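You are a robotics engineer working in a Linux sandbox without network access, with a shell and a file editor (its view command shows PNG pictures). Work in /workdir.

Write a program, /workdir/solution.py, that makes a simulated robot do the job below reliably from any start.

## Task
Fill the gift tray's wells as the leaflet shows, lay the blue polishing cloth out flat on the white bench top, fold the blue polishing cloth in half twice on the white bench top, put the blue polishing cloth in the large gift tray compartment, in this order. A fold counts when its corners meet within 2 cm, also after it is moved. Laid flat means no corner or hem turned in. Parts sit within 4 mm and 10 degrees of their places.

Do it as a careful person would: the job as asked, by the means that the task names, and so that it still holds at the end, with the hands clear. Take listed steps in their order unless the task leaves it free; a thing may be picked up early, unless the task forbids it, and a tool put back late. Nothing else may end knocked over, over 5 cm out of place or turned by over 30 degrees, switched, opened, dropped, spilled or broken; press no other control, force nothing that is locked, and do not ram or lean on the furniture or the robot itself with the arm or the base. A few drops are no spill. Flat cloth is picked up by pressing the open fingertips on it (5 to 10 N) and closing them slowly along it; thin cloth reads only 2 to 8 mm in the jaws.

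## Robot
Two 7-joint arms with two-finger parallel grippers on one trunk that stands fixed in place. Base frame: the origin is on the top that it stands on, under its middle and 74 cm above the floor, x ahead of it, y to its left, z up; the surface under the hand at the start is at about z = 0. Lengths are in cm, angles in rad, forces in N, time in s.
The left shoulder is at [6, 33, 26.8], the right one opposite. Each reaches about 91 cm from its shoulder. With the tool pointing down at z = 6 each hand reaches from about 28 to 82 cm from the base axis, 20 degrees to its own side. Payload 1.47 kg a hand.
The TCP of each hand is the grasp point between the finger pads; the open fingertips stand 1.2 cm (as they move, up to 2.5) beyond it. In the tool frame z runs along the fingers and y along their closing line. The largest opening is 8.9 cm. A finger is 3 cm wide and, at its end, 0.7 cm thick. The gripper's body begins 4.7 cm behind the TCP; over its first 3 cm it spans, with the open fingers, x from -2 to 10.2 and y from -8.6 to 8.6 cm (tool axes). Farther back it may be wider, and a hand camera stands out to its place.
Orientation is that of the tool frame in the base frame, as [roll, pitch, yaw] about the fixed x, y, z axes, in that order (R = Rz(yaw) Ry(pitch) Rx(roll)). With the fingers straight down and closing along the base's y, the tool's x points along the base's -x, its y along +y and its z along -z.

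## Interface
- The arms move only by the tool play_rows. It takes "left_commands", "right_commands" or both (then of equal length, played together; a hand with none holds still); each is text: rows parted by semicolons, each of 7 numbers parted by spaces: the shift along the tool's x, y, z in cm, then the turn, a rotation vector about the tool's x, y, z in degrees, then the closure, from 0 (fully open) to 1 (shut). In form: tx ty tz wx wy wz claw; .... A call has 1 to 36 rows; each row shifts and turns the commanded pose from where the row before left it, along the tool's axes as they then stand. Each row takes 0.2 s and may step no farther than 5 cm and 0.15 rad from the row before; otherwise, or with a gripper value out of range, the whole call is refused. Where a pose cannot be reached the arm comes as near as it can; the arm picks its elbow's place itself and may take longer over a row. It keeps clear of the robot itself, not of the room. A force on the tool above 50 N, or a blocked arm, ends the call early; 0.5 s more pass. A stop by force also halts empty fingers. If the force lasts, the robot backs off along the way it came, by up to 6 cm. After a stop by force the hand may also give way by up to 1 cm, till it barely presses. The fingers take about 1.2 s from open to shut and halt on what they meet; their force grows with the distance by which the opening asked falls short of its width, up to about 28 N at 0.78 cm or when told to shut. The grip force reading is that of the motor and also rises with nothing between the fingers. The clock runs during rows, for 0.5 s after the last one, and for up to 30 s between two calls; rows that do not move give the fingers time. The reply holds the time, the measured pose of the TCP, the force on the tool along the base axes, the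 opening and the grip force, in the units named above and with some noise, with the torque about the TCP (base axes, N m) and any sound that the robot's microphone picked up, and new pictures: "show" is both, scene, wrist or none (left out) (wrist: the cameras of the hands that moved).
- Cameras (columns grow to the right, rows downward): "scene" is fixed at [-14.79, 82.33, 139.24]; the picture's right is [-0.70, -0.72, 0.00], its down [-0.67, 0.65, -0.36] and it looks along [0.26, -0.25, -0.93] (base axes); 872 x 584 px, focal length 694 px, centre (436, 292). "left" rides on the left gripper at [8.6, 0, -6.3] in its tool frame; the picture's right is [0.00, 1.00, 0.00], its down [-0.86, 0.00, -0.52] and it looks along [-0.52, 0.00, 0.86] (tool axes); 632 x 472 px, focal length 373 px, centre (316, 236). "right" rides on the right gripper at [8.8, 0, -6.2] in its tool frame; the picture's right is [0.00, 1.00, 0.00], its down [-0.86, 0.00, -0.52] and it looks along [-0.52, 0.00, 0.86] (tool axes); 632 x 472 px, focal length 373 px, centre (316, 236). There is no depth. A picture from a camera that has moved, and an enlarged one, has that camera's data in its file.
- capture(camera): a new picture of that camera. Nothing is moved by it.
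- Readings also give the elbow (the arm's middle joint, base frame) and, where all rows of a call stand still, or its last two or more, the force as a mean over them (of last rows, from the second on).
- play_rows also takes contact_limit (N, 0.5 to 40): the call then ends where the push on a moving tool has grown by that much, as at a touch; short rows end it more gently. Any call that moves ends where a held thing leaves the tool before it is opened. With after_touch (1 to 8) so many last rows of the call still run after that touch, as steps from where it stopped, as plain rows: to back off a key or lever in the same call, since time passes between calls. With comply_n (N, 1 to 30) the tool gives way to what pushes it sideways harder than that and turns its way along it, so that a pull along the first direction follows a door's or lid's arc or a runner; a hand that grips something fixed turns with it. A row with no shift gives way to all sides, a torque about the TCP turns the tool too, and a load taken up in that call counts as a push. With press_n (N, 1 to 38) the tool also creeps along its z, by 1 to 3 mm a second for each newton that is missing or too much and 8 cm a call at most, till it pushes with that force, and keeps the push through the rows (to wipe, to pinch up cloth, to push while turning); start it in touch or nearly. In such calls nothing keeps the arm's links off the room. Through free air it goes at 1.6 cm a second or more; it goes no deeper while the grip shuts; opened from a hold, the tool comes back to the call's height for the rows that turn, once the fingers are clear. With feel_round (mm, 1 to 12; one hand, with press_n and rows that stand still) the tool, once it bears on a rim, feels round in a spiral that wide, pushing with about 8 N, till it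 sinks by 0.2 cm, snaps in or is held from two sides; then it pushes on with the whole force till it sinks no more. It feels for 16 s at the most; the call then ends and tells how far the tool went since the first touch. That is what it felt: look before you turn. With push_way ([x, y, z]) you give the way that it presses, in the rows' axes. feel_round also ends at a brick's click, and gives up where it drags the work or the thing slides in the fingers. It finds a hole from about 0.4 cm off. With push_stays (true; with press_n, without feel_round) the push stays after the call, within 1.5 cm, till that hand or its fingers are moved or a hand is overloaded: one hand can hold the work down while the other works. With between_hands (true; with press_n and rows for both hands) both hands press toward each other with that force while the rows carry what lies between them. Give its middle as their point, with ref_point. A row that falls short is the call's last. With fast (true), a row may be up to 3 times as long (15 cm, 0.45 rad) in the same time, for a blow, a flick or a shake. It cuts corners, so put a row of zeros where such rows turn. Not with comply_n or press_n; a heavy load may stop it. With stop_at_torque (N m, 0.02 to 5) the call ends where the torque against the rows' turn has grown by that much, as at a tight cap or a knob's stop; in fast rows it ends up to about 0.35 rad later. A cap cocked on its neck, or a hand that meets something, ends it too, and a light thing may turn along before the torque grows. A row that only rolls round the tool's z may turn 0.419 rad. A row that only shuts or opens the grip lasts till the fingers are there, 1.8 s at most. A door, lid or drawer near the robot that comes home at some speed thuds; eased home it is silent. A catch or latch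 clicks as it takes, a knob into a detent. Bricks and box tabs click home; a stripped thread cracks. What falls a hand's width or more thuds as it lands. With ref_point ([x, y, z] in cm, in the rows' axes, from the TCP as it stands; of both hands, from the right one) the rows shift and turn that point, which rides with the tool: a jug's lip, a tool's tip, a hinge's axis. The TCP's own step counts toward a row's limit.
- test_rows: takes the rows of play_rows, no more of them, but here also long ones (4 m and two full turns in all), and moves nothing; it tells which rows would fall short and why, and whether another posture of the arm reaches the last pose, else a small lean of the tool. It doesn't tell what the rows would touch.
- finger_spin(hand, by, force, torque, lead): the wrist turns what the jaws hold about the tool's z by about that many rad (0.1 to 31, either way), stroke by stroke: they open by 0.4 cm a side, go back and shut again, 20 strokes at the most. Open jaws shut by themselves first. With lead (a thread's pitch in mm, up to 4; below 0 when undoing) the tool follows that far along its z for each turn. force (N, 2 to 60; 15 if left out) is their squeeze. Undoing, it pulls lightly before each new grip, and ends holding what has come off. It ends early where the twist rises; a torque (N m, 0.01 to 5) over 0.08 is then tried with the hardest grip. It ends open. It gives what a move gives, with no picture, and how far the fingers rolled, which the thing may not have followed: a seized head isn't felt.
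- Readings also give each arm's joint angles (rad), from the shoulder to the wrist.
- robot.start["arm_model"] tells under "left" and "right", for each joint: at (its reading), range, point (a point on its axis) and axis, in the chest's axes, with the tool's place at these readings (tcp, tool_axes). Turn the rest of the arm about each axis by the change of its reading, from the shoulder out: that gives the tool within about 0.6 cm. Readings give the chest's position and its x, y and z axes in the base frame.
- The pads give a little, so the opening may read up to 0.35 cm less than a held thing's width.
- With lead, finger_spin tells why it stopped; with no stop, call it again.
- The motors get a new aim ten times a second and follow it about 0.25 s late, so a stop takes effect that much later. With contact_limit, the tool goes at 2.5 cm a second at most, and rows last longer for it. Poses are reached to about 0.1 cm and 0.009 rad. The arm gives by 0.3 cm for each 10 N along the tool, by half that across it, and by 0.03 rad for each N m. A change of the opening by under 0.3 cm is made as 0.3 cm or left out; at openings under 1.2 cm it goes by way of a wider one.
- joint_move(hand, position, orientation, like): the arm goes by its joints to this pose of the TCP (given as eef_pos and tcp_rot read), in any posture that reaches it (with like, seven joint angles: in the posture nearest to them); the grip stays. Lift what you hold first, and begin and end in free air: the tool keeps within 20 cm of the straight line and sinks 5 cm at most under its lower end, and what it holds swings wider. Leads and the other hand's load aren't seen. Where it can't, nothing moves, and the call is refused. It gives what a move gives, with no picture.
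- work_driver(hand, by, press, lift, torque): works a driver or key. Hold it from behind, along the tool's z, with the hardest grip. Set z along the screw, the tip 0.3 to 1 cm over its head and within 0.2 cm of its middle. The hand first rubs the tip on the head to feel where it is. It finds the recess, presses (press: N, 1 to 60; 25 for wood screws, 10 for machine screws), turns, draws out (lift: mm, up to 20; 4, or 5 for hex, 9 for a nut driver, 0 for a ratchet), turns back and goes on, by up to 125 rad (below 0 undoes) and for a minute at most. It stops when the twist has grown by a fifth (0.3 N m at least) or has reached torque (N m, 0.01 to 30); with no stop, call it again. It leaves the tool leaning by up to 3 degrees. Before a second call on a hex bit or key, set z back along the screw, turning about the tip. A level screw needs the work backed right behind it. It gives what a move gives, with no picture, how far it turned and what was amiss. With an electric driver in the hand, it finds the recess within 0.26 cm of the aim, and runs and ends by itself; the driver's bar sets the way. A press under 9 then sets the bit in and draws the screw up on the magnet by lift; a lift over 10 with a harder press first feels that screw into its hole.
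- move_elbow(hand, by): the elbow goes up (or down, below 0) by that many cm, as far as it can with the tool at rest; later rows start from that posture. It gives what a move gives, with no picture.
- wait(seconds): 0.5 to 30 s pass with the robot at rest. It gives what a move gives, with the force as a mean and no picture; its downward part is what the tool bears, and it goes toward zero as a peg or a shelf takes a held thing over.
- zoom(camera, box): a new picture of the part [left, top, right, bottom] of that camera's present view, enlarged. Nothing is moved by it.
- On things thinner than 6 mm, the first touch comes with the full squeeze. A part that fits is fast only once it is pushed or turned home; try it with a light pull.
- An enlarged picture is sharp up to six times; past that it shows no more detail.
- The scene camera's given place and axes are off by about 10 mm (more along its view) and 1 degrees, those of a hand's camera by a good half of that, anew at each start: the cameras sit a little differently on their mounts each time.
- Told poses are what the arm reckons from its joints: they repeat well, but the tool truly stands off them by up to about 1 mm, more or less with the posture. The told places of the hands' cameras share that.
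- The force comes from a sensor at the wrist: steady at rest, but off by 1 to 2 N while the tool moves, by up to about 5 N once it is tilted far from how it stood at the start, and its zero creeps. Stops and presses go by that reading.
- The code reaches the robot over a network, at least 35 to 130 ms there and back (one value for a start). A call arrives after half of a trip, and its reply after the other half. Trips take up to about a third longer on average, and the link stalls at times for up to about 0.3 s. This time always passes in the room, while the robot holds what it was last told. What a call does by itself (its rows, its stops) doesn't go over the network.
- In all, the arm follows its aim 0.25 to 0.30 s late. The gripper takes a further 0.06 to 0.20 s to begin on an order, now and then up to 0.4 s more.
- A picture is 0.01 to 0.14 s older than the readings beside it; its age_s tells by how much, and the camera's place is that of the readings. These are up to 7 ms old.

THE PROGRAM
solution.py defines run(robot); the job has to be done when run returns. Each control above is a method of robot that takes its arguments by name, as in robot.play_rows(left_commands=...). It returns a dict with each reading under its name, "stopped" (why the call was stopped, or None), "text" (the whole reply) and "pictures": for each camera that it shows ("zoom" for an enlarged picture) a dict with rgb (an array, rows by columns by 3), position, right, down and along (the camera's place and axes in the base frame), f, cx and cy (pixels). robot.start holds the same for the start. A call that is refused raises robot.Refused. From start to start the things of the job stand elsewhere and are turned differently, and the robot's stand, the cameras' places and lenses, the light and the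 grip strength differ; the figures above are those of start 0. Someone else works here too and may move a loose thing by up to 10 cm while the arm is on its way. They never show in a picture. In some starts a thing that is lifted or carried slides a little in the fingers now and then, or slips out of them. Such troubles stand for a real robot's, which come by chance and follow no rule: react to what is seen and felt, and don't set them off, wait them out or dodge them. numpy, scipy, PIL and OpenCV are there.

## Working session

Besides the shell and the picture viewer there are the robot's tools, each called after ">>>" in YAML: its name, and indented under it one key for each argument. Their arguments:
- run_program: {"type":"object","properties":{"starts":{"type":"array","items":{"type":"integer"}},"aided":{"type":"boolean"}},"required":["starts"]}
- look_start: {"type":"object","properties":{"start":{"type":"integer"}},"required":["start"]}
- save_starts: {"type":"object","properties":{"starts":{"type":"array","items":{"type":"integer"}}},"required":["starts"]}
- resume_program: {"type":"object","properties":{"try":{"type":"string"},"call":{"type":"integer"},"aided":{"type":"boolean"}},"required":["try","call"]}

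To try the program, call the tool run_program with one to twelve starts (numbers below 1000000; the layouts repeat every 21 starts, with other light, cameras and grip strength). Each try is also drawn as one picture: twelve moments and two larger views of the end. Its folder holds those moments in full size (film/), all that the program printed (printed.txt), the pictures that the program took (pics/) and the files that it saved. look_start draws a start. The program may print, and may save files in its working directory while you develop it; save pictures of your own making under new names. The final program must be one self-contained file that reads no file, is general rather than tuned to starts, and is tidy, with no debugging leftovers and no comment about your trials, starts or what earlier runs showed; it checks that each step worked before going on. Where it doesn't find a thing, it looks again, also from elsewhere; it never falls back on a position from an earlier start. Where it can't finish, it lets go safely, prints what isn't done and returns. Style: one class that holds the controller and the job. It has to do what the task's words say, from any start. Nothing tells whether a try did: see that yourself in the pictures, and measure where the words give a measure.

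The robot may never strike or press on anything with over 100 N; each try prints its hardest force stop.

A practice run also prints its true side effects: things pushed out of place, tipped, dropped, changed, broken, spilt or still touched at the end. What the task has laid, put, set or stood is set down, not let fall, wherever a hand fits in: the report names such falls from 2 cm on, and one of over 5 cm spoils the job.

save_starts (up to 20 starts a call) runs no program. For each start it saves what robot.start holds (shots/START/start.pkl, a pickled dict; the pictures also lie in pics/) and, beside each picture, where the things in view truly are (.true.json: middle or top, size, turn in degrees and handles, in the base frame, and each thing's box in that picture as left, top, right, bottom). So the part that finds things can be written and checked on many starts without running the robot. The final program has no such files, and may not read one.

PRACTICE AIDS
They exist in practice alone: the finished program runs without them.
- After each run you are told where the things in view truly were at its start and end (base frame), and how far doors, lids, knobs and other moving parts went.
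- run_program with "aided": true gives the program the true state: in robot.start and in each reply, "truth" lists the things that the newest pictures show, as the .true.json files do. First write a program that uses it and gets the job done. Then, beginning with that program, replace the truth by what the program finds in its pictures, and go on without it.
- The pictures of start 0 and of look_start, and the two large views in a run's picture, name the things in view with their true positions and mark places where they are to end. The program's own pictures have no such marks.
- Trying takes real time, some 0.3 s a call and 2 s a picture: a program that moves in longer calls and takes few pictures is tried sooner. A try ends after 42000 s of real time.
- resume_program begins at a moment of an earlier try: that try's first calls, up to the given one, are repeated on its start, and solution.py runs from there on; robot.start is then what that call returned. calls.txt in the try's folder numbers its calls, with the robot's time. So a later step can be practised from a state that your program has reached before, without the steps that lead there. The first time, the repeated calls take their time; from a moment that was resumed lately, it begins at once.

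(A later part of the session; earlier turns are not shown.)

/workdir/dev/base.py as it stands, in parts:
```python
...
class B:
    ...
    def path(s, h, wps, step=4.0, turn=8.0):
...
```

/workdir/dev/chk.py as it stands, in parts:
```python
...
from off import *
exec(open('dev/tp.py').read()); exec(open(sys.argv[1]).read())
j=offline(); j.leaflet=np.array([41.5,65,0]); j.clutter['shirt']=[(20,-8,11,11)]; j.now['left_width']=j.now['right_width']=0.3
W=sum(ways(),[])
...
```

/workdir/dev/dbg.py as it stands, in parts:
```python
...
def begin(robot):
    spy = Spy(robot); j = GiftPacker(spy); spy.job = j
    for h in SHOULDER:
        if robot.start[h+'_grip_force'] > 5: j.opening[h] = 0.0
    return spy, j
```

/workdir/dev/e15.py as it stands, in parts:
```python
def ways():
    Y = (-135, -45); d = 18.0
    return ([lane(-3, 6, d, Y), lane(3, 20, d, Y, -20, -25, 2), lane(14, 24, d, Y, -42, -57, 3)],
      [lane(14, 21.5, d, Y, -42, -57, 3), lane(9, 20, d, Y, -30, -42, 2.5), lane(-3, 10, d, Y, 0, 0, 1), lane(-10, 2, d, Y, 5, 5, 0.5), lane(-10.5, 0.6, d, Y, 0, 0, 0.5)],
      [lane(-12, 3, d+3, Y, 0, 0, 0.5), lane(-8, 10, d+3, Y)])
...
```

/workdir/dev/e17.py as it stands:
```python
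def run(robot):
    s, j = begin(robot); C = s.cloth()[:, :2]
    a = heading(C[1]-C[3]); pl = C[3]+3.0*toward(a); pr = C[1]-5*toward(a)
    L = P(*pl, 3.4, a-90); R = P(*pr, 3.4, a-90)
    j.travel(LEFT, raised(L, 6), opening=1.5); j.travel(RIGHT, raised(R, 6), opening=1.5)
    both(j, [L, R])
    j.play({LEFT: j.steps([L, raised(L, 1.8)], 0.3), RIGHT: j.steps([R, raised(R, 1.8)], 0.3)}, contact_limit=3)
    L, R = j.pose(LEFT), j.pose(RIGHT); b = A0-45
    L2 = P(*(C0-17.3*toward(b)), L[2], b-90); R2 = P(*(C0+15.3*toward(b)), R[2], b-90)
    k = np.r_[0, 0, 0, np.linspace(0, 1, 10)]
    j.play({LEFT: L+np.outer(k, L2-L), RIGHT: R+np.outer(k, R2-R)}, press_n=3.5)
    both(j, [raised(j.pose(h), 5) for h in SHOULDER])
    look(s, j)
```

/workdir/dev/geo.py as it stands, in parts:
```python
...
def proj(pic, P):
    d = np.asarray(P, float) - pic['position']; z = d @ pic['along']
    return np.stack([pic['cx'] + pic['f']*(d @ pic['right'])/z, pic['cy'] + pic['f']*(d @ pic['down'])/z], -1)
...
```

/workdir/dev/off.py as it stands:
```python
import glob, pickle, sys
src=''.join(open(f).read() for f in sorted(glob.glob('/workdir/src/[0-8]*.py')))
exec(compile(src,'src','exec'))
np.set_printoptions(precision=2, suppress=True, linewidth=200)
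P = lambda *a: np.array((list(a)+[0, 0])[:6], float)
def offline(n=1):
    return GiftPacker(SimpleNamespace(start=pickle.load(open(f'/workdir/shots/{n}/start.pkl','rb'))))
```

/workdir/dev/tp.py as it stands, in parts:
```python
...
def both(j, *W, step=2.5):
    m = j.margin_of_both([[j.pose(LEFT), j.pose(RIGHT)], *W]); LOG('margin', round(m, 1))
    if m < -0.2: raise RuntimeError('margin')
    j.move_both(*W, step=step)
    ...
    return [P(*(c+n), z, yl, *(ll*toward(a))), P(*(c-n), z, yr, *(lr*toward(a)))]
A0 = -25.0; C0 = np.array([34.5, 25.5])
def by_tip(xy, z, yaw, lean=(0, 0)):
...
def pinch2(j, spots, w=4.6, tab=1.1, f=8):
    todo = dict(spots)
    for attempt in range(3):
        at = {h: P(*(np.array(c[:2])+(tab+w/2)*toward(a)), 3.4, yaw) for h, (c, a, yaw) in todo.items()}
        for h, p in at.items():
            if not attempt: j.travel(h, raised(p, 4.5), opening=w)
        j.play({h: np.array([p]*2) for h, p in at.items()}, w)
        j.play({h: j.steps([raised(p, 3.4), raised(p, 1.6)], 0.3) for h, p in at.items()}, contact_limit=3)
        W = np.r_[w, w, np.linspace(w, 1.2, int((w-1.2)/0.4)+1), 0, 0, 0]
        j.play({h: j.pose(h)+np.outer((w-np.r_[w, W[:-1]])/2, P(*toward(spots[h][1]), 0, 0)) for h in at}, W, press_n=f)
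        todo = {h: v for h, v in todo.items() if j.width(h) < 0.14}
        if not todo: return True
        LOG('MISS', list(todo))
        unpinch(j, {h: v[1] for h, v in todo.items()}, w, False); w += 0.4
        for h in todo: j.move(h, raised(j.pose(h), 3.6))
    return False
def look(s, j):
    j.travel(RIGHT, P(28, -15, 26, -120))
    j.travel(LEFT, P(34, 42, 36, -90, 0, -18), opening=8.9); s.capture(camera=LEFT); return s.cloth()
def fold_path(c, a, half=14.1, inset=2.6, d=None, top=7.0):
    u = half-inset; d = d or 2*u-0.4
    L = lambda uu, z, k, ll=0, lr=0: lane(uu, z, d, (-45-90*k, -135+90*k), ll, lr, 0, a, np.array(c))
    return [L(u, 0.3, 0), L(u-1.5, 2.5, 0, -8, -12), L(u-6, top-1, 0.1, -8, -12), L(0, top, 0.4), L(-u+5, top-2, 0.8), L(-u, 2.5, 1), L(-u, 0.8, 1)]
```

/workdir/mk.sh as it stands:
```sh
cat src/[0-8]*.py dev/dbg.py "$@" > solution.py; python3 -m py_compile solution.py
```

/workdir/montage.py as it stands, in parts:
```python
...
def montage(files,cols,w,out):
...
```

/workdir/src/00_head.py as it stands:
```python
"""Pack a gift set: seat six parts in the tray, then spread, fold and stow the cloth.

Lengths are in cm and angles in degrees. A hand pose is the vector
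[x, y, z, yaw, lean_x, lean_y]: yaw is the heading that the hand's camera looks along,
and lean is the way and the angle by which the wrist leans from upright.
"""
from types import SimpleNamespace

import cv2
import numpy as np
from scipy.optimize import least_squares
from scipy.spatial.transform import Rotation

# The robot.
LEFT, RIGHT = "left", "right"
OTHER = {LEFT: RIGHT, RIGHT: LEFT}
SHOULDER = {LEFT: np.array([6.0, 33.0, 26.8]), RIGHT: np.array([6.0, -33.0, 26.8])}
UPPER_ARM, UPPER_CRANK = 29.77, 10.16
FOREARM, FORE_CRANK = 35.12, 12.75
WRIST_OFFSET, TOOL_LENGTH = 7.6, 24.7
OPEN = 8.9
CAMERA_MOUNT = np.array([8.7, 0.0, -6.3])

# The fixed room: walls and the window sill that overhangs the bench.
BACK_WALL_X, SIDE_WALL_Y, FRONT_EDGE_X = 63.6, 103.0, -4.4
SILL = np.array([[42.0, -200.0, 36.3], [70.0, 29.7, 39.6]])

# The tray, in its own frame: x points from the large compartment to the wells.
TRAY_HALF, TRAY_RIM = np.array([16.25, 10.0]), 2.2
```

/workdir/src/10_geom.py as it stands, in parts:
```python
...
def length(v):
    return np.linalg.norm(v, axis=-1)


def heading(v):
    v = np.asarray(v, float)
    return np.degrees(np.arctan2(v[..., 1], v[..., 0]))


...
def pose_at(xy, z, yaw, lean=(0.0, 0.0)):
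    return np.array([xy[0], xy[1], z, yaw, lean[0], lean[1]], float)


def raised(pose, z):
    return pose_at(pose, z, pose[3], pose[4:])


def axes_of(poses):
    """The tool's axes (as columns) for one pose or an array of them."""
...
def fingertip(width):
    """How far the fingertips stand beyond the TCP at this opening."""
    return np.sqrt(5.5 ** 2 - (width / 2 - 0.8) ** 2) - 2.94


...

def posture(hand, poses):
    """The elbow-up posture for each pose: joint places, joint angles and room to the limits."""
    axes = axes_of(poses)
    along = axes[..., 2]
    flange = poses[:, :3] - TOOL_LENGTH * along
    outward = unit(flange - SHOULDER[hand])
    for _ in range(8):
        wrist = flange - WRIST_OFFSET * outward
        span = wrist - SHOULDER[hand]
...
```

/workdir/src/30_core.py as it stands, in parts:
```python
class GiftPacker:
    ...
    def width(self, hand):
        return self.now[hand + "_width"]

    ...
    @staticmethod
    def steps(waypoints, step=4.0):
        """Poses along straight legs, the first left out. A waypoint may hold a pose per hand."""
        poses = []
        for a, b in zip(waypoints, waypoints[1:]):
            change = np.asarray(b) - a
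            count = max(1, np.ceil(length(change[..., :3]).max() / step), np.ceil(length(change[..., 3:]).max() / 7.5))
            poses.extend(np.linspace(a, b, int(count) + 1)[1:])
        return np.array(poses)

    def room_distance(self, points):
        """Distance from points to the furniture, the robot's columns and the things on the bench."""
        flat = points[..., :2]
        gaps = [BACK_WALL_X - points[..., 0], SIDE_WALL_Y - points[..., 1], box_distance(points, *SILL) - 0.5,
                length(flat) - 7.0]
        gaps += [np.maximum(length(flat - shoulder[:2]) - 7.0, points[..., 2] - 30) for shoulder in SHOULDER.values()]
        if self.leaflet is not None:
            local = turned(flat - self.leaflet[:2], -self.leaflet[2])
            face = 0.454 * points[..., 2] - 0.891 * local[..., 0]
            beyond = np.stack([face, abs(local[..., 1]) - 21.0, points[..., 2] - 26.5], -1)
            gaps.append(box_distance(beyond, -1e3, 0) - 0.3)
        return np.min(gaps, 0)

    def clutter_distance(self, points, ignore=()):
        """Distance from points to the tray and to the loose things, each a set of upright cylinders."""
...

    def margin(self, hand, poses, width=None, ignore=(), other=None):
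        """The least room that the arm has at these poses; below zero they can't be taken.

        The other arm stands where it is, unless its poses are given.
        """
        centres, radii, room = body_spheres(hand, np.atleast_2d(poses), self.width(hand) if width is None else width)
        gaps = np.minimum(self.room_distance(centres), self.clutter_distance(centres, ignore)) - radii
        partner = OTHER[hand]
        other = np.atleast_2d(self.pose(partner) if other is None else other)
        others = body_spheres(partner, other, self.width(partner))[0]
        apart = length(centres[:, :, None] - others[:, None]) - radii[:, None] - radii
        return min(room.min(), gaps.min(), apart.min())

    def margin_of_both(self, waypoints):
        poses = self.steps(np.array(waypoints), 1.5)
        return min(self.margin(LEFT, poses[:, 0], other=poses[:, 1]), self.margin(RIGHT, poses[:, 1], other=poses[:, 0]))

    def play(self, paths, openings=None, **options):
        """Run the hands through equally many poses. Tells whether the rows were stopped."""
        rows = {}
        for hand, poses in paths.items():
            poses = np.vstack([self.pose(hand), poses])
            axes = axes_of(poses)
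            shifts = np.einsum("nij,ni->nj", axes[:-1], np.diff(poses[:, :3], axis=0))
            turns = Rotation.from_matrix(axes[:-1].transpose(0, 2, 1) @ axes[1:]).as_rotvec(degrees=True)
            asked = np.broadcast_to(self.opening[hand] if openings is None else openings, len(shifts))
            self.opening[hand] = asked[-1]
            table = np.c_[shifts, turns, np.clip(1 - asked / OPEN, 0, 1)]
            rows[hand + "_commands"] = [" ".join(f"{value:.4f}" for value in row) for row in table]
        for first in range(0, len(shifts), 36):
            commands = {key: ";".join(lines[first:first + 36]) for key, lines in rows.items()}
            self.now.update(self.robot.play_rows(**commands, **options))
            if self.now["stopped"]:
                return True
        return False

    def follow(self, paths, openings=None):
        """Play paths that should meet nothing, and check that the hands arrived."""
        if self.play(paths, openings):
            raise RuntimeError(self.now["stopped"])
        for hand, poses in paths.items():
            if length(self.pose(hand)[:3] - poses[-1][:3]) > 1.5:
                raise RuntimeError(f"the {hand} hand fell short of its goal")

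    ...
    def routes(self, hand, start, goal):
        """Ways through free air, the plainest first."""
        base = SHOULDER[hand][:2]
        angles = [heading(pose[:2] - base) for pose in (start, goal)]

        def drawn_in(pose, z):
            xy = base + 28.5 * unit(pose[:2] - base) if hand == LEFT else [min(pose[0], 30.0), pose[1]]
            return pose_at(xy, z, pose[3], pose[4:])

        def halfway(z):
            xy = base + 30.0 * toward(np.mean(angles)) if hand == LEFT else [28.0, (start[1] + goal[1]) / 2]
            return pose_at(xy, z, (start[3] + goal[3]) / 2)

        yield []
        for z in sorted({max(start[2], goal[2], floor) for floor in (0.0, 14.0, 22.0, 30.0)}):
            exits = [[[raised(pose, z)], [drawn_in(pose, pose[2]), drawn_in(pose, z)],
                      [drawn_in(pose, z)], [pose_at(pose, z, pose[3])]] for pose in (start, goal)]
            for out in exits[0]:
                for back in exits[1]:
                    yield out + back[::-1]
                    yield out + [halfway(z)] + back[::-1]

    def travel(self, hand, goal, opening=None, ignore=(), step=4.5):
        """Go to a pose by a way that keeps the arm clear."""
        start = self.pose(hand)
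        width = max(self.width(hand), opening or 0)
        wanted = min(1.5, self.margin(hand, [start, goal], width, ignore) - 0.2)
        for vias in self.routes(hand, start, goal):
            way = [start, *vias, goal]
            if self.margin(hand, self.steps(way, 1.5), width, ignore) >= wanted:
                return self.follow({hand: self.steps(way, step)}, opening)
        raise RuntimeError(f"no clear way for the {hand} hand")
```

View /workdir/runs/028_start1/film.png

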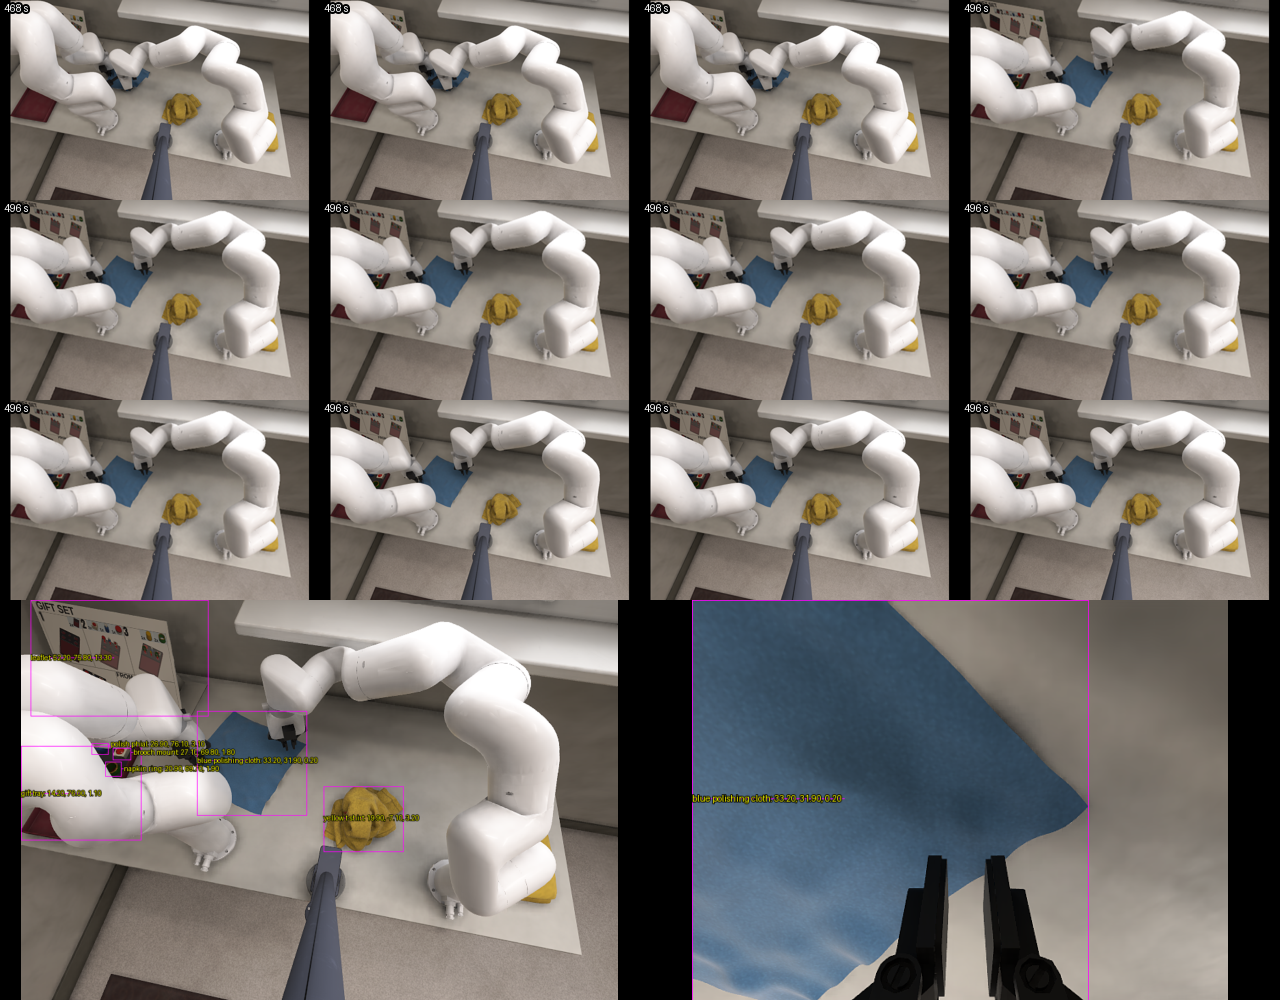

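```bash
cd /workdir && cp -r src tmp/src_old && python3 - <<'EOF'
s=open('src/10_geom.py').read()
old=s[s.index('def posture('):]
new='''def link_frames(hand, joints):
    """The origin and the axes of each link and, last, of the tool."""
    origin, frame = SHOULDER[hand], np.eye(3)
    origins, frames = [], []
    for index, (offset, angle) in enumerate(zip(LINKS, np.r_[joints * JOINT_SENSE[hand], np.pi])):
        c, s = np.cos(angle), np.sin(angle)
        origin = origin + frame @ offset
        frame = frame @ ([[c, 0, s], [0, 1, 0], [-s, 0, c]] if index in (1, 3, 5) else [[c, -s, 0], [s, c, 0], [0, 0, 1]])
        origins.append(origin)
        frames.append(frame)
    return np.array(origins), np.array(frames)


def sweep(hand, joints, poses, width):
    """Foresee the arm on its way through the poses, turning its joints as little as it can.

    Gives the spheres that cover it at each pose, and how much room its joints have left.
    """
    tip, half = fingertip(width), width / 2
    spheres = list(ARM_SPHERES)
    for side in (-1, 1):
        spheres += [[7, x, side * (half + 0.3), tip - 0.5, 0.5] for x in (-1.1, 0, 1.1)]
        spheres += [[7, x, side * (half + 0.5), tip - 2.2, 0.8] for x in (-0.8, 0.8)]
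        spheres += [[7, 0, side * (half + 0.9), tip - 4.4, 1.6], [7, 0, side * (half + 2.2), tip - 7, 2.0]]
    spheres = np.array(spheres)
    link = spheres[:, 0].astype(int)
    joints = np.array(joints)
    origins, frames = link_frames(hand, joints)
    centres, room = [], []
    for pose, axes in zip(poses, axes_of(poses)):
        for _ in range(4):
            hinges = frames[range(7), :, [2, 1, 2, 1, 2, 1, 2]] * JOINT_SENSE[hand][:, None]
            jacobian = np.c_[np.cross(hinges, origins[7] - origins[:7]), 20 * hinges].T
            error = np.r_[pose[:3] - origins[7], 10 * np.cross(frames[7].T, axes.T).sum(0)]
            joints += jacobian.T @ np.linalg.solve(jacobian @ jacobian.T + 0.5 * np.eye(6), error)
            origins, frames = link_frames(hand, joints)
            short = length(pose[:3] - origins[7])
            if short < 0.2:
                break
        centres.append(origins[link] + np.einsum("nij,nj->ni", frames[link], spheres[:, 1:4]))
        room.append(-short if short > 0.5 else 30 * min(*(joints - JOINT_RANGE[0]), *(JOINT_RANGE[1] - joints)))
    return SimpleNamespace(centres=np.array(centres), radii=spheres[:, 4], room=np.array(room), joints=joints)
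'''
open('src/10_geom.py','w').write(s.replace(old,new))
s=open('src/00_head.py').read()
old=s[s.index('UPPER_ARM,'):s.index('# The fixed room')]
new='''LINKS = np.array([[0, 0, 0], [0, 0, 0], [0, 0, 29.3], [5.25, 0, 0], [-7.75, 0, 34.26], [0, 0, 0], [-7.6, 0, 9.7], [0, 0, 14.98]])
JOINT_SENSE = {LEFT: np.array([-1, 1, -1, 1, -1, 1, -1]), RIGHT: np.ones(7)}
JOINT_RANGE = np.array([[-3.0, -2.0, -3.0, 0.6, -3.0, -1.6, -2.9], [3.0, 2.0, 3.0, 3.15, 3.0, 3.0, 2.9]])
ARM_SPHERES = [  # link, centre in that link's frame, radius
    [3, 0, -2, 0, 7.5], [3, -7.75, -2, 1.3, 6.0], [3, -7.75, 0, 8.3, 5.2], [3, -7.75, 0, 12, 5.0],
    [4, 0, 0, -19, 5.0], [4, 0, -1, -16, 4.8], [4, 0, -2, -13, 4.8], [4, 0, -3.5, -10, 4.7], [4, 0, -5, -7, 4.6],
    [4, 0, -5, -3.5, 4.6], [4, 0, -5, 0, 4.6], [5, 0, 0, 0, 4.8], [5, -3.8, 0, 0, 4.6],
    [7, 0, 0, -23.5, 4.4], [7, 0, 0, -20, 4.4], [7, 0, 0, -16, 4.4], [7, 0, -2, -11, 4.0], [7, 0, 2, -11, 4.0],
    [7, 5.5, 0, -10, 1.5], [7, 8.7, 0, -6.3, 2.3]]
OPEN = 8.9

'''
open('src/00_head.py','w').write(s.replace(old,new))
EOF
cat > tmp/t.py <<'EOF'
import sys,time; sys.path[:0]=['dev']
from off import *
O={}; exec(''.join(open(f).read() for f in sorted(glob.glob('tmp/src_old/*.py'))),O)
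j=offline()
for h in SHOULDER:
    p=j.pose(h); s=sweep(h,j.now[h+'_joint angles'],p[None],3); print(h,s.joints,j.now[h+'_joint angles']); c,r,_=O['body_spheres'](h,p[None],3)
    print(s.centres[0,[10,8,1,0]],c[0,[-7,-6,-2,-1]],sep='\n')
jo=O['GiftPacker'](j.robot); jo.now['right_width']=4.56
start=P(28,-15,26,-120); goal=P(38.4,18.3,6,-154.5)
wanted=min(1.5,jo.margin(RIGHT,[start,goal])-0.2)
for vias in jo.routes(RIGHT,start,goal):
    way=[start,*vias,goal]
    if jo.margin(RIGHT,jo.steps(way,1.5))>=wanted: break
print(way,wanted,len(jo.steps(way,4.5))); S=j.steps(way,1.5); t=time.time()
s=sweep(RIGHT,[0.49,-0.68,0.15,2.53,0.1,1.29,-0.47],S,1.5); print(time.time()-t,len(S),s.joints); g=j.room_distance(s.centres)-s.radii; print(g.min(1),g.argmin(1))
S=j.steps([P(47.2,11.8,3.3,-100,-29,5),P(47.2,11.8,3.3,-100,-16,3)],1)
s=sweep(RIGHT,[0.95,0.62,-0.03,1.85,-0.87,0.6,0.24],S,1.5); g=j.room_distance(s.centres)-s.radii; print(g.min(1),g.argmin(1))
for q,p in (([0.7,0.55,0.21,1.9,-0.16,0.7,-0.39],P(40.2,10.2,3.4,-100)),([1.07,0.41,0.17,1.58,-0.89,1.33,-0.44],P(41.3,15.3,25.5,-67,-41.5,17)),([0.9,0.67,0.14,1.71,-0.63,0.79,0.07],P(42,15.4,3.4,-100,-18.8,6.7))):
    s=sweep(RIGHT,q,p[None],1.5); g=j.room_distance(s.centres)-s.radii; print(g.min(1),g.argmin(1))
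EOF
python3 tmp/t.py
```

```text
left [-1.5  -0.27 -0.04  1.99 -0.01  1.41  1.6 ] [-1.504, -0.265, -0.04, 1.99, -0.01, 1.415, 1.602]
[[11.53 65.29 58.85]
 [11.33 58.38 59.92]
 [ 7.6  32.83 63.93]
 [ 7.61 30.35 56.47]]
[[ 1.61 65.52 58.85]
 [ 1.48 58.61 59.92]
 [ 4.   32.87 63.92]
 [ 3.95 30.44 56.46]]
right [ 0.84 -0.13  0.09  2.11  0.01  1.16 -2.22] [0.843, -0.129, 0.086, 2.107, 0.014, 1.161, -2.218]
[[ 31.36  -7.07  50.03]
 [ 27.48 -12.19  52.81]
 [ 10.72 -29.37  63.15]
 [  8.22 -32.83  56.55]]
[[ 31.44  -7.08  50.05]
 [ 27.62 -12.24  52.82]
 [ 11.   -29.62  63.15]
 [  8.48 -33.01  56.53]]
[array([  28.,  -15.,   26., -120.,    0.,    0.]), array([  28.,  -15.,   26., -120.,    0.,    0.]), array([  30. ,   18.3,   26. , -154.5,    0. ,    0. ]), array([  30. ,   18.3,    6. , -154.5,    0. ,    0. ]), array([  38.4,   18.3,    6. , -154.5,    0. ,    0. ])] 1.073888088045295 16
0.01192474365234375 44 [ 0.64  0.71  0.46  1.61 -0.37  0.91  0.79]
[ 7.65  7.43  7.17  6.92  6.67  6.42  6.18  5.95  5.72  5.49  5.27  5.05  4.84  4.64  4.44  4.25  4.06  3.89  3.72  3.56  3.41  3.27  3.13  3.    4.04  5.22  6.41  5.68  4.99  4.46  4.13  3.99  3.91
  3.83  3.85  4.09  4.32  4.54  3.47  2.43  1.39  0.36 -0.64 -1.61] [19 19 19 19 19 19 19 19 19 19 19 19 19 19 19 19 19 19 19 19 19 19 19 19 19 19 18 10 10 10 10 10 10 10 10 10  9  8  8  8  8  8  8  8]
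[-0.83 -1.77] [8 8]
[-0.17] [8]
[2.22] [17]
[1.63] [8]
```

```bash
cd /workdir && python3 - <<'EOF'
s=open('src/10_geom.py').read()
s=s.replace("    spheres = np.array(spheres)\n","    spheres = np.array(spheres) * [1, 1, JOINT_SENSE[hand][0], 1, 1]\n")
open('src/10_geom.py','w').write(s)
EOF
cat > tmp/t.py <<'EOF'
import sys,time; sys.path[:0]=['dev','.']
from off import *; from geo import proj; from montage import montage
ims=[]
for n in (0,6,5,1):
    j=offline(n); pic=j.now['pictures']['scene']; im=pic['rgb'][...,::-1].copy()
    for h in SHOULDER:
        s=sweep(h,j.now[h+'_joint angles'],j.pose(h)[None],8.9)
        for c,r in zip(s.centres[0],s.radii):
            cv2.circle(im,tuple(proj(pic,c).astype(int).tolist()),int(abs(r*pic['f']/((c-pic['position'])@pic['along']))),(0,0,255))
    ims.append(im)
montage(ims,2,780,'tmp/a.png')
EOF
python3 tmp/t.py
```

```text
(no output)
```

View /workdir/tmp/a.png

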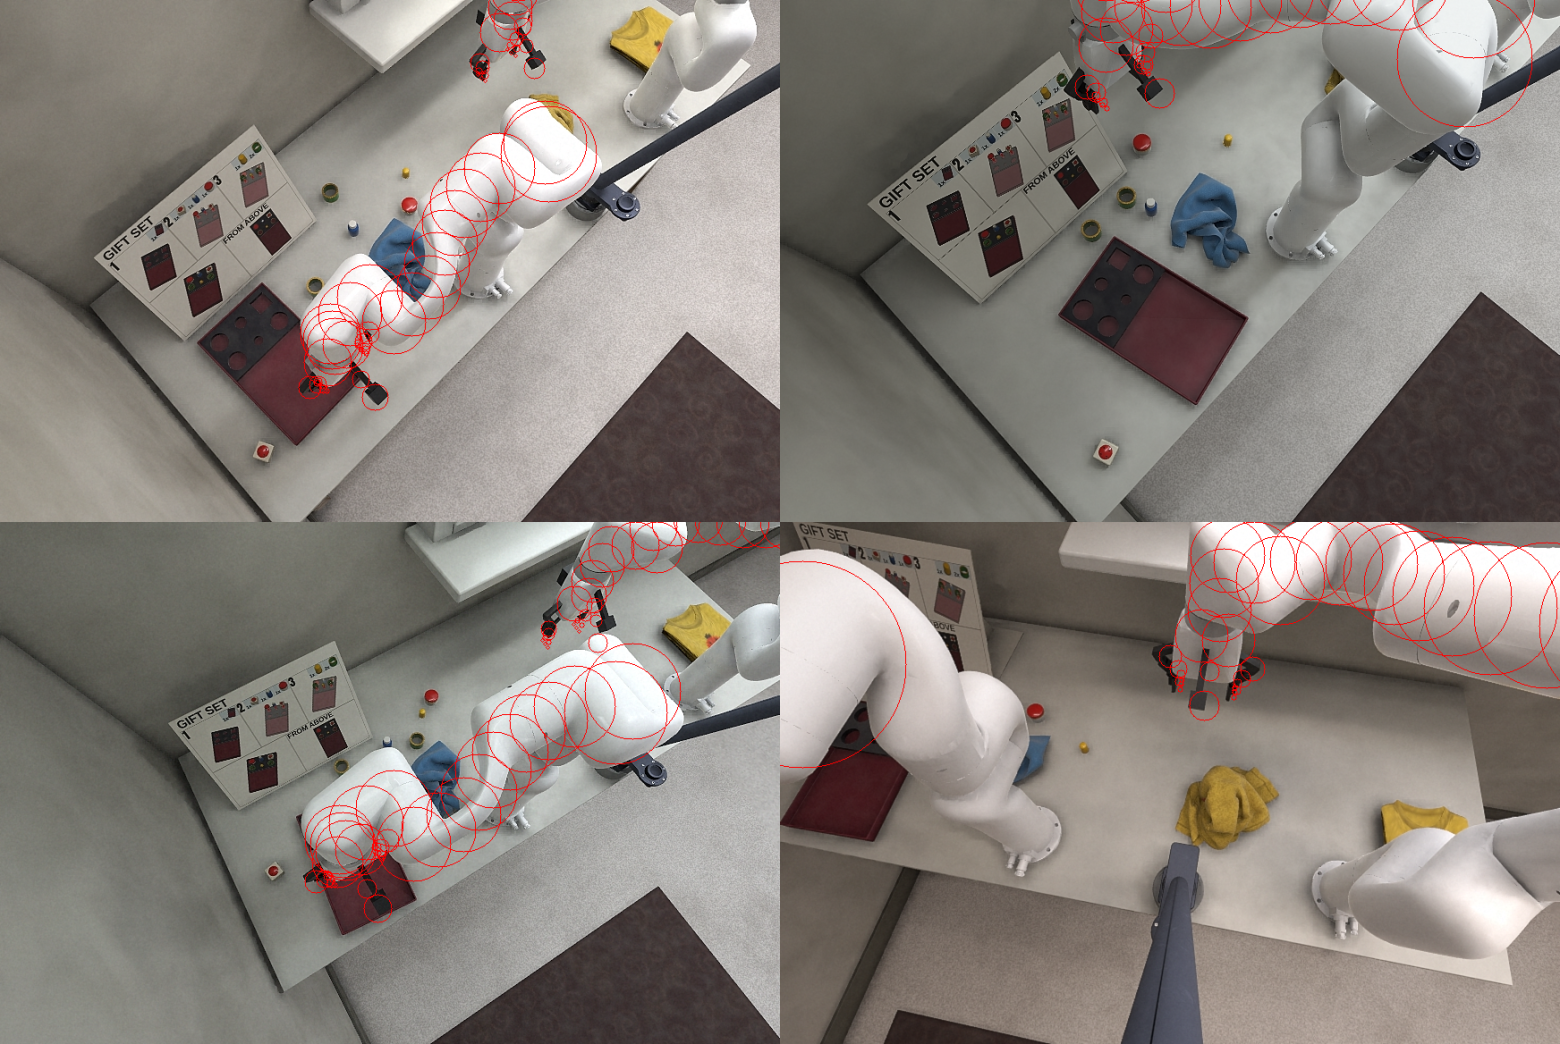

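```bash
cd /workdir && python3 - <<'EOF'
s=open('src/00_head.py').read()
s=s.replace("    [7, 0, 0, -23.5, 4.4], [7, 0, 0, -20, 4.4], [7, 0, 0, -16, 4.4], [7, 0, -2, -11, 4.0], [7, 0, 2, -11, 4.0],\n    [7, 5.5","    [7, 0, 0, -27, 4.4], [7, 0, 0, -23.5, 4.4], [7, 0, 0, -20, 4.4], [7, 0, 0, -16, 4.4],\n    [7, 0, -2, -11, 4.0], [7, 0, 2, -11, 4.0], [7, 5.5")
open('src/00_head.py','w').write(s)
s=open('src/30_core.py').read()
old=s[s.index('    def margin('):s.index('    def play(')]
new='''    def margins(self, paths, width=None, ignore=()):
        """The room that the arms have at each pose of their paths; below zero it can't be taken."""
        arms = {hand: sweep(hand, self.now[hand + "_joint angles"], paths.get(hand, [self.pose(hand)]),
                            width if width and hand in paths else self.width(hand)) for hand in SHOULDER}
        left, right = arms.values()
        apart = length(left.centres[:, :, None] - right.centres[:, None]) - left.radii[:, None] - right.radii
        gaps = [apart.min((1, 2))]
        for arm in map(arms.get, paths):
            distance = np.minimum(self.room_distance(arm.centres), self.clutter_distance(arm.centres, ignore))
            gaps += [arm.room, (distance - arm.radii).min(1)]
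        return np.min(gaps, 0)

    def margin(self, ways, width=None, ignore=()):
        """The least room along each hand's waypoints, not counting the way to the first."""
        waypoints = np.stack(list(ways.values()), 1)
        lead = self.steps([np.array([self.pose(hand) for hand in ways]), waypoints[0]], 8.0, 25.0)
        poses = np.array([*lead, *self.steps(waypoints, 1.5)])
        return self.margins(dict(zip(ways, poses.swapaxes(0, 1))), width, ignore)[len(lead) - 1:].min()

'''
s=s.replace(old,new)
s=s.replace("def steps(waypoints, step=4.0):","def steps(waypoints, step=4.0, turn=7.5):").replace(".max() / 7.5))",".max() / turn))")
old=s[s.index('        wanted = min(1.5'):]
new='''        best = -np.inf, None
        for vias in self.routes(hand, start, goal):
            way = [start, *vias, goal]
            margins = self.margins({hand: self.steps([start, *way], 1.5)}, width, ignore)
            best = max(best, (margins.min(), way), key=lambda option: option[0])
            if best[0] >= min(1.5, margins[0] - 0.2, max(0.5, margins[-1] - 0.2)):
                break
        if best[0] < min(-0.3, margins[0] - 0.2):
            raise RuntimeError(f"no clear way for the {hand} hand")
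        self.follow({hand: self.steps(best[1], step)}, opening)
'''
s=s.replace(old,new)
open('src/30_core.py','w').write(s)
s=open('dev/tp.py').read()
s=s.replace("j.margin_of_both([[j.pose(LEFT), j.pose(RIGHT)], *W])","mboth(j, [[j.pose(LEFT), j.pose(RIGHT)], *W])")
s+='''def mboth(j, W):
    W = np.array(W); return j.margin({LEFT: W[:, 0], RIGHT: W[:, 1]})
def ik(h, p, q3):
    az = np.radians(heading(p[:2]-SHOULDER[h][:2]))*JOINT_SENSE[h][0]
    def res(q):
        o, f = link_frames(h, q); return np.r_[o[7]-p[:3], 20*(f[7]-axes_of(p)).ravel(), 20*(q[2]-q3)]
    q7 = -JOINT_SENSE[h][0]*np.radians(p[3]-heading(p[:2]-SHOULDER[h][:2])+180)
    return least_squares(res, [az-q3, 0, q3, 2, 0, 1, q7]).x
def put(j, h, p, q3):
    j.now[h+'_joint angles'] = ik(h, p, q3); j.now[h+'_eef_pos'] = p[:3]; j.now[h+'_tcp_rot'] = Rotation.from_matrix(axes_of(p)).as_euler('xyz')
def reset(j, h, p, q3):
    j.now.update(j.robot.joint_move(hand=h, position=p[:3].tolist(), orientation=Rotation.from_matrix(axes_of(p)).as_euler('xyz').tolist(), like=ik(h, p, q3).tolist()))
'''
open('dev/tp.py','w').write(s)
EOF
cat > tmp/t.py <<'EOF'
import sys,time; sys.path[:0]=['dev']
from off import *
exec(open('dev/tp.py').read())
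j=offline(); j.leaflet=np.array([41.5,65,0]); j.clutter['shirt']=[(20,-8,11,11)]; j.now['left_width']=j.now['right_width']=3
for q3 in (0,-0.3,-0.6,-0.9):
    put(j,RIGHT,P(28,0,24,-120),q3); print(q3,j.now['right_joint angles'],link_frames(RIGHT,j.now['right_joint angles'])[0][3],j.margin({RIGHT:[j.pose(RIGHT)]}))
    for yaw,z in ((-160,2.5),(-160,8),(-70,2.5),(-100,28)):
        ys=range(32,7,-4); print('  ',yaw,z,*[f'{y:4d}' for y in ys])
        for x in (46,43,40,37,22,19,16):
            print(f'{x:11d}',*[f"{j.margin({RIGHT:[P(x,y,z,yaw)]}):4.1f}" for y in ys])
EOF
python3 tmp/t.py | pr -2 -t -w 130 -l 200
```

```text
0 [ 0.98 -0.25 -0.    2.27 -0.	  1.12 -0.06] [	 4.79 -34.82  56 -0.6 [ 1.64 -0.31 -0.6	  2.26 -0.19  1.14  0.1 ] [  9.29 -37.54
   -160 2.5   32   28	24   20	  16   12    8			    -160 2.5   32   28	 24   20   16	12    8
	 46 -6.0 -3.1  0.1 -0.6 -0.9 -0.9 -0.9			 	  46 -6.7 -0.5	1.9  1.8  1.8  1.9  1.9
	 43 -5.6  1.7  0.8  0.4	 0.2  0.1  0.2			 	  43 -5.7  1.9	1.9  1.9  1.9  1.9  1.9
	 40 -1.1  2.2  1.8  1.6	 1.6  1.7  1.9			 	  40 -1.2  2.2	2.2  1.9  2.2  2.2  2.2
	 37  1.7  3.5  3.3  3.2	 3.3  3.5  3.5			 	  37  1.0  1.4	0.9  0.8  1.5  2.7  3.5
	 22  2.7  3.9  4.3  4.6	 5.2  3.3 -0.6			 	  22 -5.4 -5.5 -4.7 -3.6 -2.4 -0.6 -0.6
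	 19  1.3  1.7  2.9  3.3	 3.8  3.1 -0.9			 	  19 -6.6 -6.5 -5.4 -4.8 -3.3 -1.2 -0.9
	 16 -1.6 -1.2  0.7  2.0	 2.2  2.7 -0.5			 	  16 -7.7 -7.4 -6.7 -5.9 -4.1 -2.2 -0.5
   -160 8   32	 28   24   20	16   12	   8			    -160 8   32	  28   24   20	 16   12    8
	 46 -8.6 -3.5 -4.1 -4.5 -4.1 -3.7 -3.8			 	  46 -3.1 -3.5 -3.6 -3.6 -3.6 -3.6 -3.6
	 43 -7.1 -3.6 -3.6 -3.6 -3.6 -3.6 -3.6			 	  43 -7.5 -3.6 -3.6 -3.6 -3.6 -3.6 -3.6
	 40 -1.7 -2.5 -2.5 -2.5 -2.5 -2.5 -2.5			 	  40 -1.9 -2.4 -2.5 -2.5 -2.5 -2.5 -2.5
	 37 -0.3  0.3  0.3  0.3	 0.3  0.3  0.3			 	  37 -0.9  0.3	0.3  0.3  0.3  0.3  0.3
	 22  3.1  3.9  4.2  4.6	 5.2  3.8 -0.1			 	  22 -5.1 -4.7 -3.8 -2.7 -0.7  1.8 -0.1
	 19  1.3  1.7  2.9  3.3	 3.5  3.5 -0.5			 	  19 -6.2 -5.3 -5.0 -3.5 -1.3  0.8 -0.5
	 16 -1.6 -1.2  0.7  1.8	 2.0  2.8 -0.2			 	  16 -7.1 -6.6 -6.1 -4.2 -2.4 -0.2 -0.2
   -70 2.5   32	  28   24   20	 16   12    8			    -70 2.5   32   28	24   20	  16   12    8
	 46 -6.1 -3.1 -0.3 -1.0 -1.3 -1.3 -1.1			 	  46 -6.5 -2.7	1.6  1.3  1.3  1.5  1.6
	 43 -5.6  1.5  0.6  0.1 -0.1 -0.1  0.1			 	  43 -5.7  1.9	1.9  1.9  1.9  1.9  1.9
	 40 -1.1  1.9  1.4  1.2	 1.3  1.5  1.8			 	  40 -1.3  2.2	2.2  2.2  2.2  2.2  2.2
	 37  1.7  3.1  2.8  2.9	 3.0  3.3  3.5			 	  37  1.2  2.8	2.2  2.1  2.6  3.4  3.5
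	 22  3.2  4.1  3.8  4.6	 5.2  4.3  0.3			 	  22 -3.9 -4.1 -3.6 -3.2 -2.4 -0.9  0.3
	 19  0.3  1.2  0.8  1.8	 3.8  4.0  0.6			 	  19 -5.2 -5.2 -4.6 -4.6 -3.5 -1.7  0.2
	 16 -2.7 -1.6 -2.2 -0.8	 2.0  2.4  1.4			 	  16 -6.2 -6.3 -6.1 -5.8 -4.4 -2.8 -0.7
   -100 28   32	  28   24   20	 16   12    8			    -100 28   32   28	24   20	  16   12    8
	 46 -11.2 -5.5 -6.1 -5.1 -5.1 -5.1 -5.1			 	  46 -48.1 -6.9 -6.3 -5.1 -5.1 -5.1 -5.1
	 43 -8.5 -6.5 -5.4 -5.1 -5.1 -5.1 -5.1			 	  43 -8.6 -7.9 -5.4 -5.2 -5.1 -5.1 -5.1
	 40 -10.6 -3.7 -4.5 -4.4 -4.5 -4.5 -4.5			 	  40 -9.7 -3.1 -4.5 -4.4 -4.4 -4.5 -4.4
	 37 -9.9 -1.4 -1.4 -1.4 -1.5 -1.5 -1.5			 	  37 -24.0 -1.4 -1.4 -1.4 -1.4 -1.4 -1.4
	 22 -0.9  3.6  3.9  4.0	 4.7  6.1  7.4			 	  22 -1.5 -3.1 -1.5  0.3  2.8  6.1  7.9
	 19  0.5  1.3  2.5  2.6	 3.6  5.1  4.8			 	  19 -3.5 -4.1 -2.5 -0.6  2.2  5.5  5.5
	 16 -0.9  0.3  0.9  1.3	 2.5  3.2  2.2			 	  16 -5.3 -4.9 -3.5 -1.6  1.5  3.4  3.0
-0.3 [ 1.31 -0.26 -0.3	 2.27 -0.09  1.13  0.01] [  6.78 -36.09	 -0.9 [ 2.   -0.43 -0.9	  2.25 -0.36  1.19  0.24] [ 13.54 -39.61
   -160 2.5   32   28	24   20	  16   12    8			    -160 2.5   32   28	 24   20   16	12    8
	 46 -6.2 -2.9  1.1  0.6	 0.4  0.3  0.3			 	  46 -7.4 -0.6	1.9  1.9  1.5  0.3  1.9
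	 43 -5.7  1.9  1.9  1.7	 1.7  1.8  1.9			 	  43 -5.4  1.9	0.3 -0.0 -1.8 -0.2  1.1
	 40 -1.2  2.2  2.2  2.2	 2.2  2.2  2.2			 	  40 -0.8 -0.5 -1.6 -3.8 -2.8 -1.3 -0.3
	 37  1.5  3.6  3.5  3.5	 3.5  3.5  3.5			 	  37  0.2 -2.6 -3.5 -5.2 -3.9 -2.6 -1.6
	 22 -0.6 -0.2  0.3  0.7	 1.6  2.9 -0.6			 	  22 -10.3 -11.2 -10.4 -8.7 -7.8 -5.6 -2.9
	 19 -1.6 -1.2 -1.1 -0.5	 0.5  1.8 -0.9			 	  19 -11.9 -11.8 -10.2 -10.2 -8.4 -5.6 -2.5
	 16 -2.8 -2.4 -2.4 -1.8 -0.7  0.3 -0.5			 	  16 -12.6 -10.9 -11.0 -10.9 -8.8 -6.1 -3.0
   -160 8   32	 28   24   20	16   12	   8			    -160 8   32	  28   24   20	 16   12    8
	 46 -5.6 -3.5 -3.6 -3.6 -3.6 -3.6 -3.6			 	  46 -17.6 -3.5 -3.6 -3.6 -3.6 -3.6 -3.6
	 43 -7.3 -3.6 -3.6 -3.6 -3.6 -3.6 -3.6			 	  43 -6.9 -3.6 -3.6 -3.6 -3.6 -3.6 -3.6
	 40 -1.9 -2.5 -2.5 -2.5 -2.5 -2.5 -2.5			 	  40 -1.9 -2.4 -3.3 -3.6 -2.6 -4.1 -2.5
	 37 -0.4  0.3  0.3  0.3	 0.3  0.3  0.3			 	  37 -1.7 -2.7 -5.1 -4.8 -3.6 -3.4 -0.1
	 22 -0.3  0.1  0.4  1.2	 2.6  3.8 -0.1			 	  22 -10.2 -10.0 -8.8 -8.1 -5.7 -2.4 -0.1
	 19 -1.3 -1.3 -0.9  0.1	 1.3  2.6 -0.5			 	  19 -11.2 -9.9 -10.3 -8.6 -5.7 -2.6 -0.5
	 16 -2.3 -2.6 -2.0 -1.0 -0.1  1.4 -0.2			 	  16 -11.1 -10.3 -11.3 -9.0 -6.2 -2.9 -0.2
   -70 2.5   32	  28   24   20	 16   12    8			    -70 2.5   32   28	24   20	  16   12    8
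	 46 -6.1 -3.0  0.9  0.3	 0.0  0.0  0.1			 	  46 -7.3 -0.6	1.9  1.9  1.9  1.9  1.9
	 43 -5.6  1.9  1.4  1.2	 1.3  1.5  1.7			 	  43 -5.5  1.9	1.5  1.9 -1.2  1.9  1.9
	 40 -1.1  2.2  2.2  2.2	 2.2  2.2  2.2			 	  40 -6.5  0.0	0.2 -4.6 -0.7  2.2  2.2
	 37  1.6  3.6  3.5  3.5	 3.5  3.5  3.5			 	  37  0.3 -1.6 -1.0 -4.8 -1.1  2.1 -1.4
	 22  0.4  1.1  1.1  1.0	 1.6  2.6  0.3			 	  22 -8.4 -8.8 -8.5 -7.2 -6.5 -6.9 -2.1
	 19 -0.4 -0.1 -0.4 -0.3	 0.4  1.5  0.6			 	  19 -9.9 -10.1 -9.3 -8.9 -8.0 -6.8 -2.9
	 16 -2.7 -1.6 -2.2 -1.7 -0.8 -0.0  1.4			 	  16 -11.2 -10.8 -10.6 -10.2 -9.4 -6.7 -3.8
   -100 28   32	  28   24   20	 16   12    8			    -100 28   32   28	24   20	  16   12    8
	 46 -22.1 -7.0 -6.2 -5.1 -5.1 -5.1 -5.1			 	  46 -11.0 -6.9 -4.0 -5.1 -5.1 -5.1 -5.1
	 43 -9.3 -6.9 -5.4 -5.1 -5.1 -5.1 -5.1			 	  43 -9.1 -8.9 -5.4 -5.1 -5.1 -5.1 -5.1
	 40 -6.7 -3.7 -4.5 -4.4 -4.4 -4.5 -4.5			 	  40 -15.1 -6.2 -4.5 -4.4 -4.4 -4.5 -4.5
	 37 -13.7 -1.4 -1.4 -1.4 -1.5 -1.5 -1.5			 	  37 -26.9 -1.4 -1.4 -2.4 -1.5 -2.6 -1.6
	 22 -0.8  0.4  1.4  2.4	 3.9  6.1  7.6			 	  22 -3.6 -6.8 -6.0 -3.7 -0.1  6.2  8.6
	 19 -0.9 -0.6  0.2  1.1	 2.9  5.3  5.1			 	  19 -5.8 -8.1 -6.7 -4.4  0.2  6.0  6.2
	 16 -2.3 -1.7 -1.1 -0.0	 2.1  3.3  2.6			 	  16 -8.0 -8.9 -7.3 -4.9  0.3  3.7  3.8
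```

```bash
cd /workdir && python3 - <<'EOF'
s=open('src/30_core.py').read()
s=s.replace("length(flat) - 7.0]","length(flat) - 4.5]")
old=s[s.index("            exits = [["):s.index("            for out in exits[0]")]
new='''            exits = [[[raised(pose, z)], [drawn_in(pose, z)], [pose_at(pose, z, pose[3])],
                      [pose_at(pose[:2] - [2, 0], pose[2] + 1, pose[3], (-22, 0)), drawn_in(pose, z)],
                      [drawn_in(pose, pose[2]), drawn_in(pose, z)]] for pose in (start, goal)]
'''
open('src/30_core.py','w').write(s.replace(old,new))
s=open('dev/tp.py').read()
s=s.replace("P(28, -15, 26, -120)","P(27, -4, 24, -120)")
s=s.replace("L(u-1.5, 2.5, 0, -8, -12), L(u-6, top-1, 0.1, -8, -12)","L(u-1.5, 2.2, 0, -12, -15), L(u-6, top-1.5, 0.1, -18, -18)")
s=s.replace("j.travel(h, raised(p, 4.5), opening=w)","j.travel(h, raised(p, 3.6), opening=w)")
open('dev/tp.py','w').write(s)
EOF
cat > tmp/t.py <<'EOF'
import sys,time; sys.path[:0]=['dev']
from off import *
exec(open('dev/tp.py').read())
j=offline(); j.leaflet=np.array([41.5,65,0]); j.clutter['shirt']=[(20,-8,11,11)]; j.now['left_width']=j.now['right_width']=3
put(j,RIGHT,P(27,-4,24,-120),-0.2); put(j,LEFT,P(34,42,36,-90,0,-18),0.45)
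R=[]
for a in (-15,-20,-25,-30):
  for x in np.arange(33,37,1.):
    for y in np.arange(24,33,1.):
        W=fold_path((x,y),a); R.append((round(mboth(j,W),1),a,x,y))
for r in sorted(R,key=lambda r:-r[0])[:14]: print(*r)
W=fold_path(C0,A0); print(np.array([mboth(j,[a,b]) for a,b in zip(W,W[1:])]))
EOF
python3 tmp/t.py
```

```text
1.7 -20 33.0 25.0
1.7 -20 34.0 25.0
1.6 -20 35.0 25.0
1.5 -15 34.0 24.0
1.4 -15 33.0 26.0
1.4 -15 34.0 25.0
1.4 -25 34.0 26.0
1.3 -20 33.0 24.0
1.3 -20 34.0 24.0
1.3 -25 34.0 25.0
1.2 -30 34.0 26.0
1.1 -15 33.0 25.0
1.1 -20 33.0 26.0
1.1 -25 35.0 25.0
[1.46 1.65 1.8  1.75 1.7  2.05]
```

```bash
cd /workdir && sed -i 's/^A0 = -25.0; C0 = np.array(\[34.5, 25.5\])/A0 = -21.0; C0 = np.array([34.0, 25.0])/' dev/tp.py && sed -i 's/    s, j = begin(robot); C = s.cloth()\[:, :2\]/&; j.travel(RIGHT, P(27, -4, 24, -120)); reset(j, RIGHT, P(27, -4, 24, -120), -0.2)/; s/j.travel(RIGHT, raised(R, 6), opening=1.5)/j.travel(RIGHT, raised(R, 3.6), opening=1.5)/' dev/e17.py && sed -i "s/    return spy, j/    j.clutter['shirt'] = [(20, -8, 11, 11)]\n    return spy, j/" dev/dbg.py && sh mk.sh dev/tp.py dev/e17.py
```

```text
(no output)
```

>>> resume_program:
  try: "027_start1"
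  call: 256
  aided: true

```text
start 1: the program crashed; ended at 505 s after 7 calls; force stops 0; side effects: polishing cloth is still touched; picture: runs/029_start1/film.png
truly, at the start (base frame, cm): gift tray middle [14.2, 76.0, 1.1], turned -89.0 degrees; napkin ring middle [31.1, 48.4, 1.4], turned -72.0 degrees; thimble middle [28.2, 27.5, 1.4], turned -91.0 degrees; napkin ring middle [27.9, 58.0, 1.4], turned -84.0 degrees; pill pot middle [35.2, 41.5, 1.6], turned -100.0 degrees; polish phial middle [37.7, 49.7, 2.6], turned -80.0 degrees; brooch mount middle [17.9, 93.6, 1.3], turned -98.0 degrees; blue polishing cloth middle [19.5, 44.7, 1.6], its own corners [[13.6, 49.4, 0.1], [9.6, 43.4, 1.0], [29.2, 41.0, 0.1], [22.7, 53.4, 0.1]], 26% lying open; white bench top top [29.6, 19.2, 0.0], turned -90.0 degrees; large gift tray compartment top [8.0, 75.9, 0.4], turned -89.0 degrees; yellow t-shirt middle [19.9, -7.1, 3.2], its own corners (two of the hem, then the upper outer ends) [[12.0, -7.5, 0.1], [19.2, -6.7, 0.1], [24.8, -16.9, 0.1], [14.4, 0.6, 0.1]], the middle of its top edge [28.3, -9.3, 0.5], 20% lying open
truly, at the end (base frame, cm): gift tray middle [14.2, 76.0, 1.1], turned -89.0 degrees; napkin ring middle [20.9, 69.7, 1.9], turned -52.0 degrees; polish phial middle [26.9, 76.1, 3.1], turned -49.0 degrees; blue polishing cloth middle [33.8, 26.0, 0.1], its own corners [[51.9, 34.2, 0.9], [42.4, 6.8, 0.2], [15.9, 16.8, 0.1], [25.9, 43.2, 1.4]], 97% lying open; white bench top top [29.6, 19.2, 0.0], turned -90.0 degrees; yellow t-shirt middle [19.9, -7.1, 3.2], its own corners (two of the hem, then the upper outer ends) [[12.0, -7.5, 0.1], [19.2, -6.7, 0.1], [24.8, -16.9, 0.1], [14.4, 0.6, 0.1]], the middle of its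 top edge [28.3, -9.3, 0.5], 20% lying open; leaflet middle [52.2, 75.8, 13.3], turned -93.0 degrees
Traceback (most recent call last):
  File "solution.py", line 416, in run
    both(j, [raised(j.pose(h), 5) for h in SHOULDER])
    ~~~~^^^^^^^^^^^^^^^^^^^^^^^^^^^^^^^^^^^^^^^^^^^^^
  File "solution.py", line 355, in both
    if m < -0.2: raise RuntimeError('margin')
                 ^^^^^^^^^^^^^^^^^^^^^^^^^^^^
RuntimeError: margin
```

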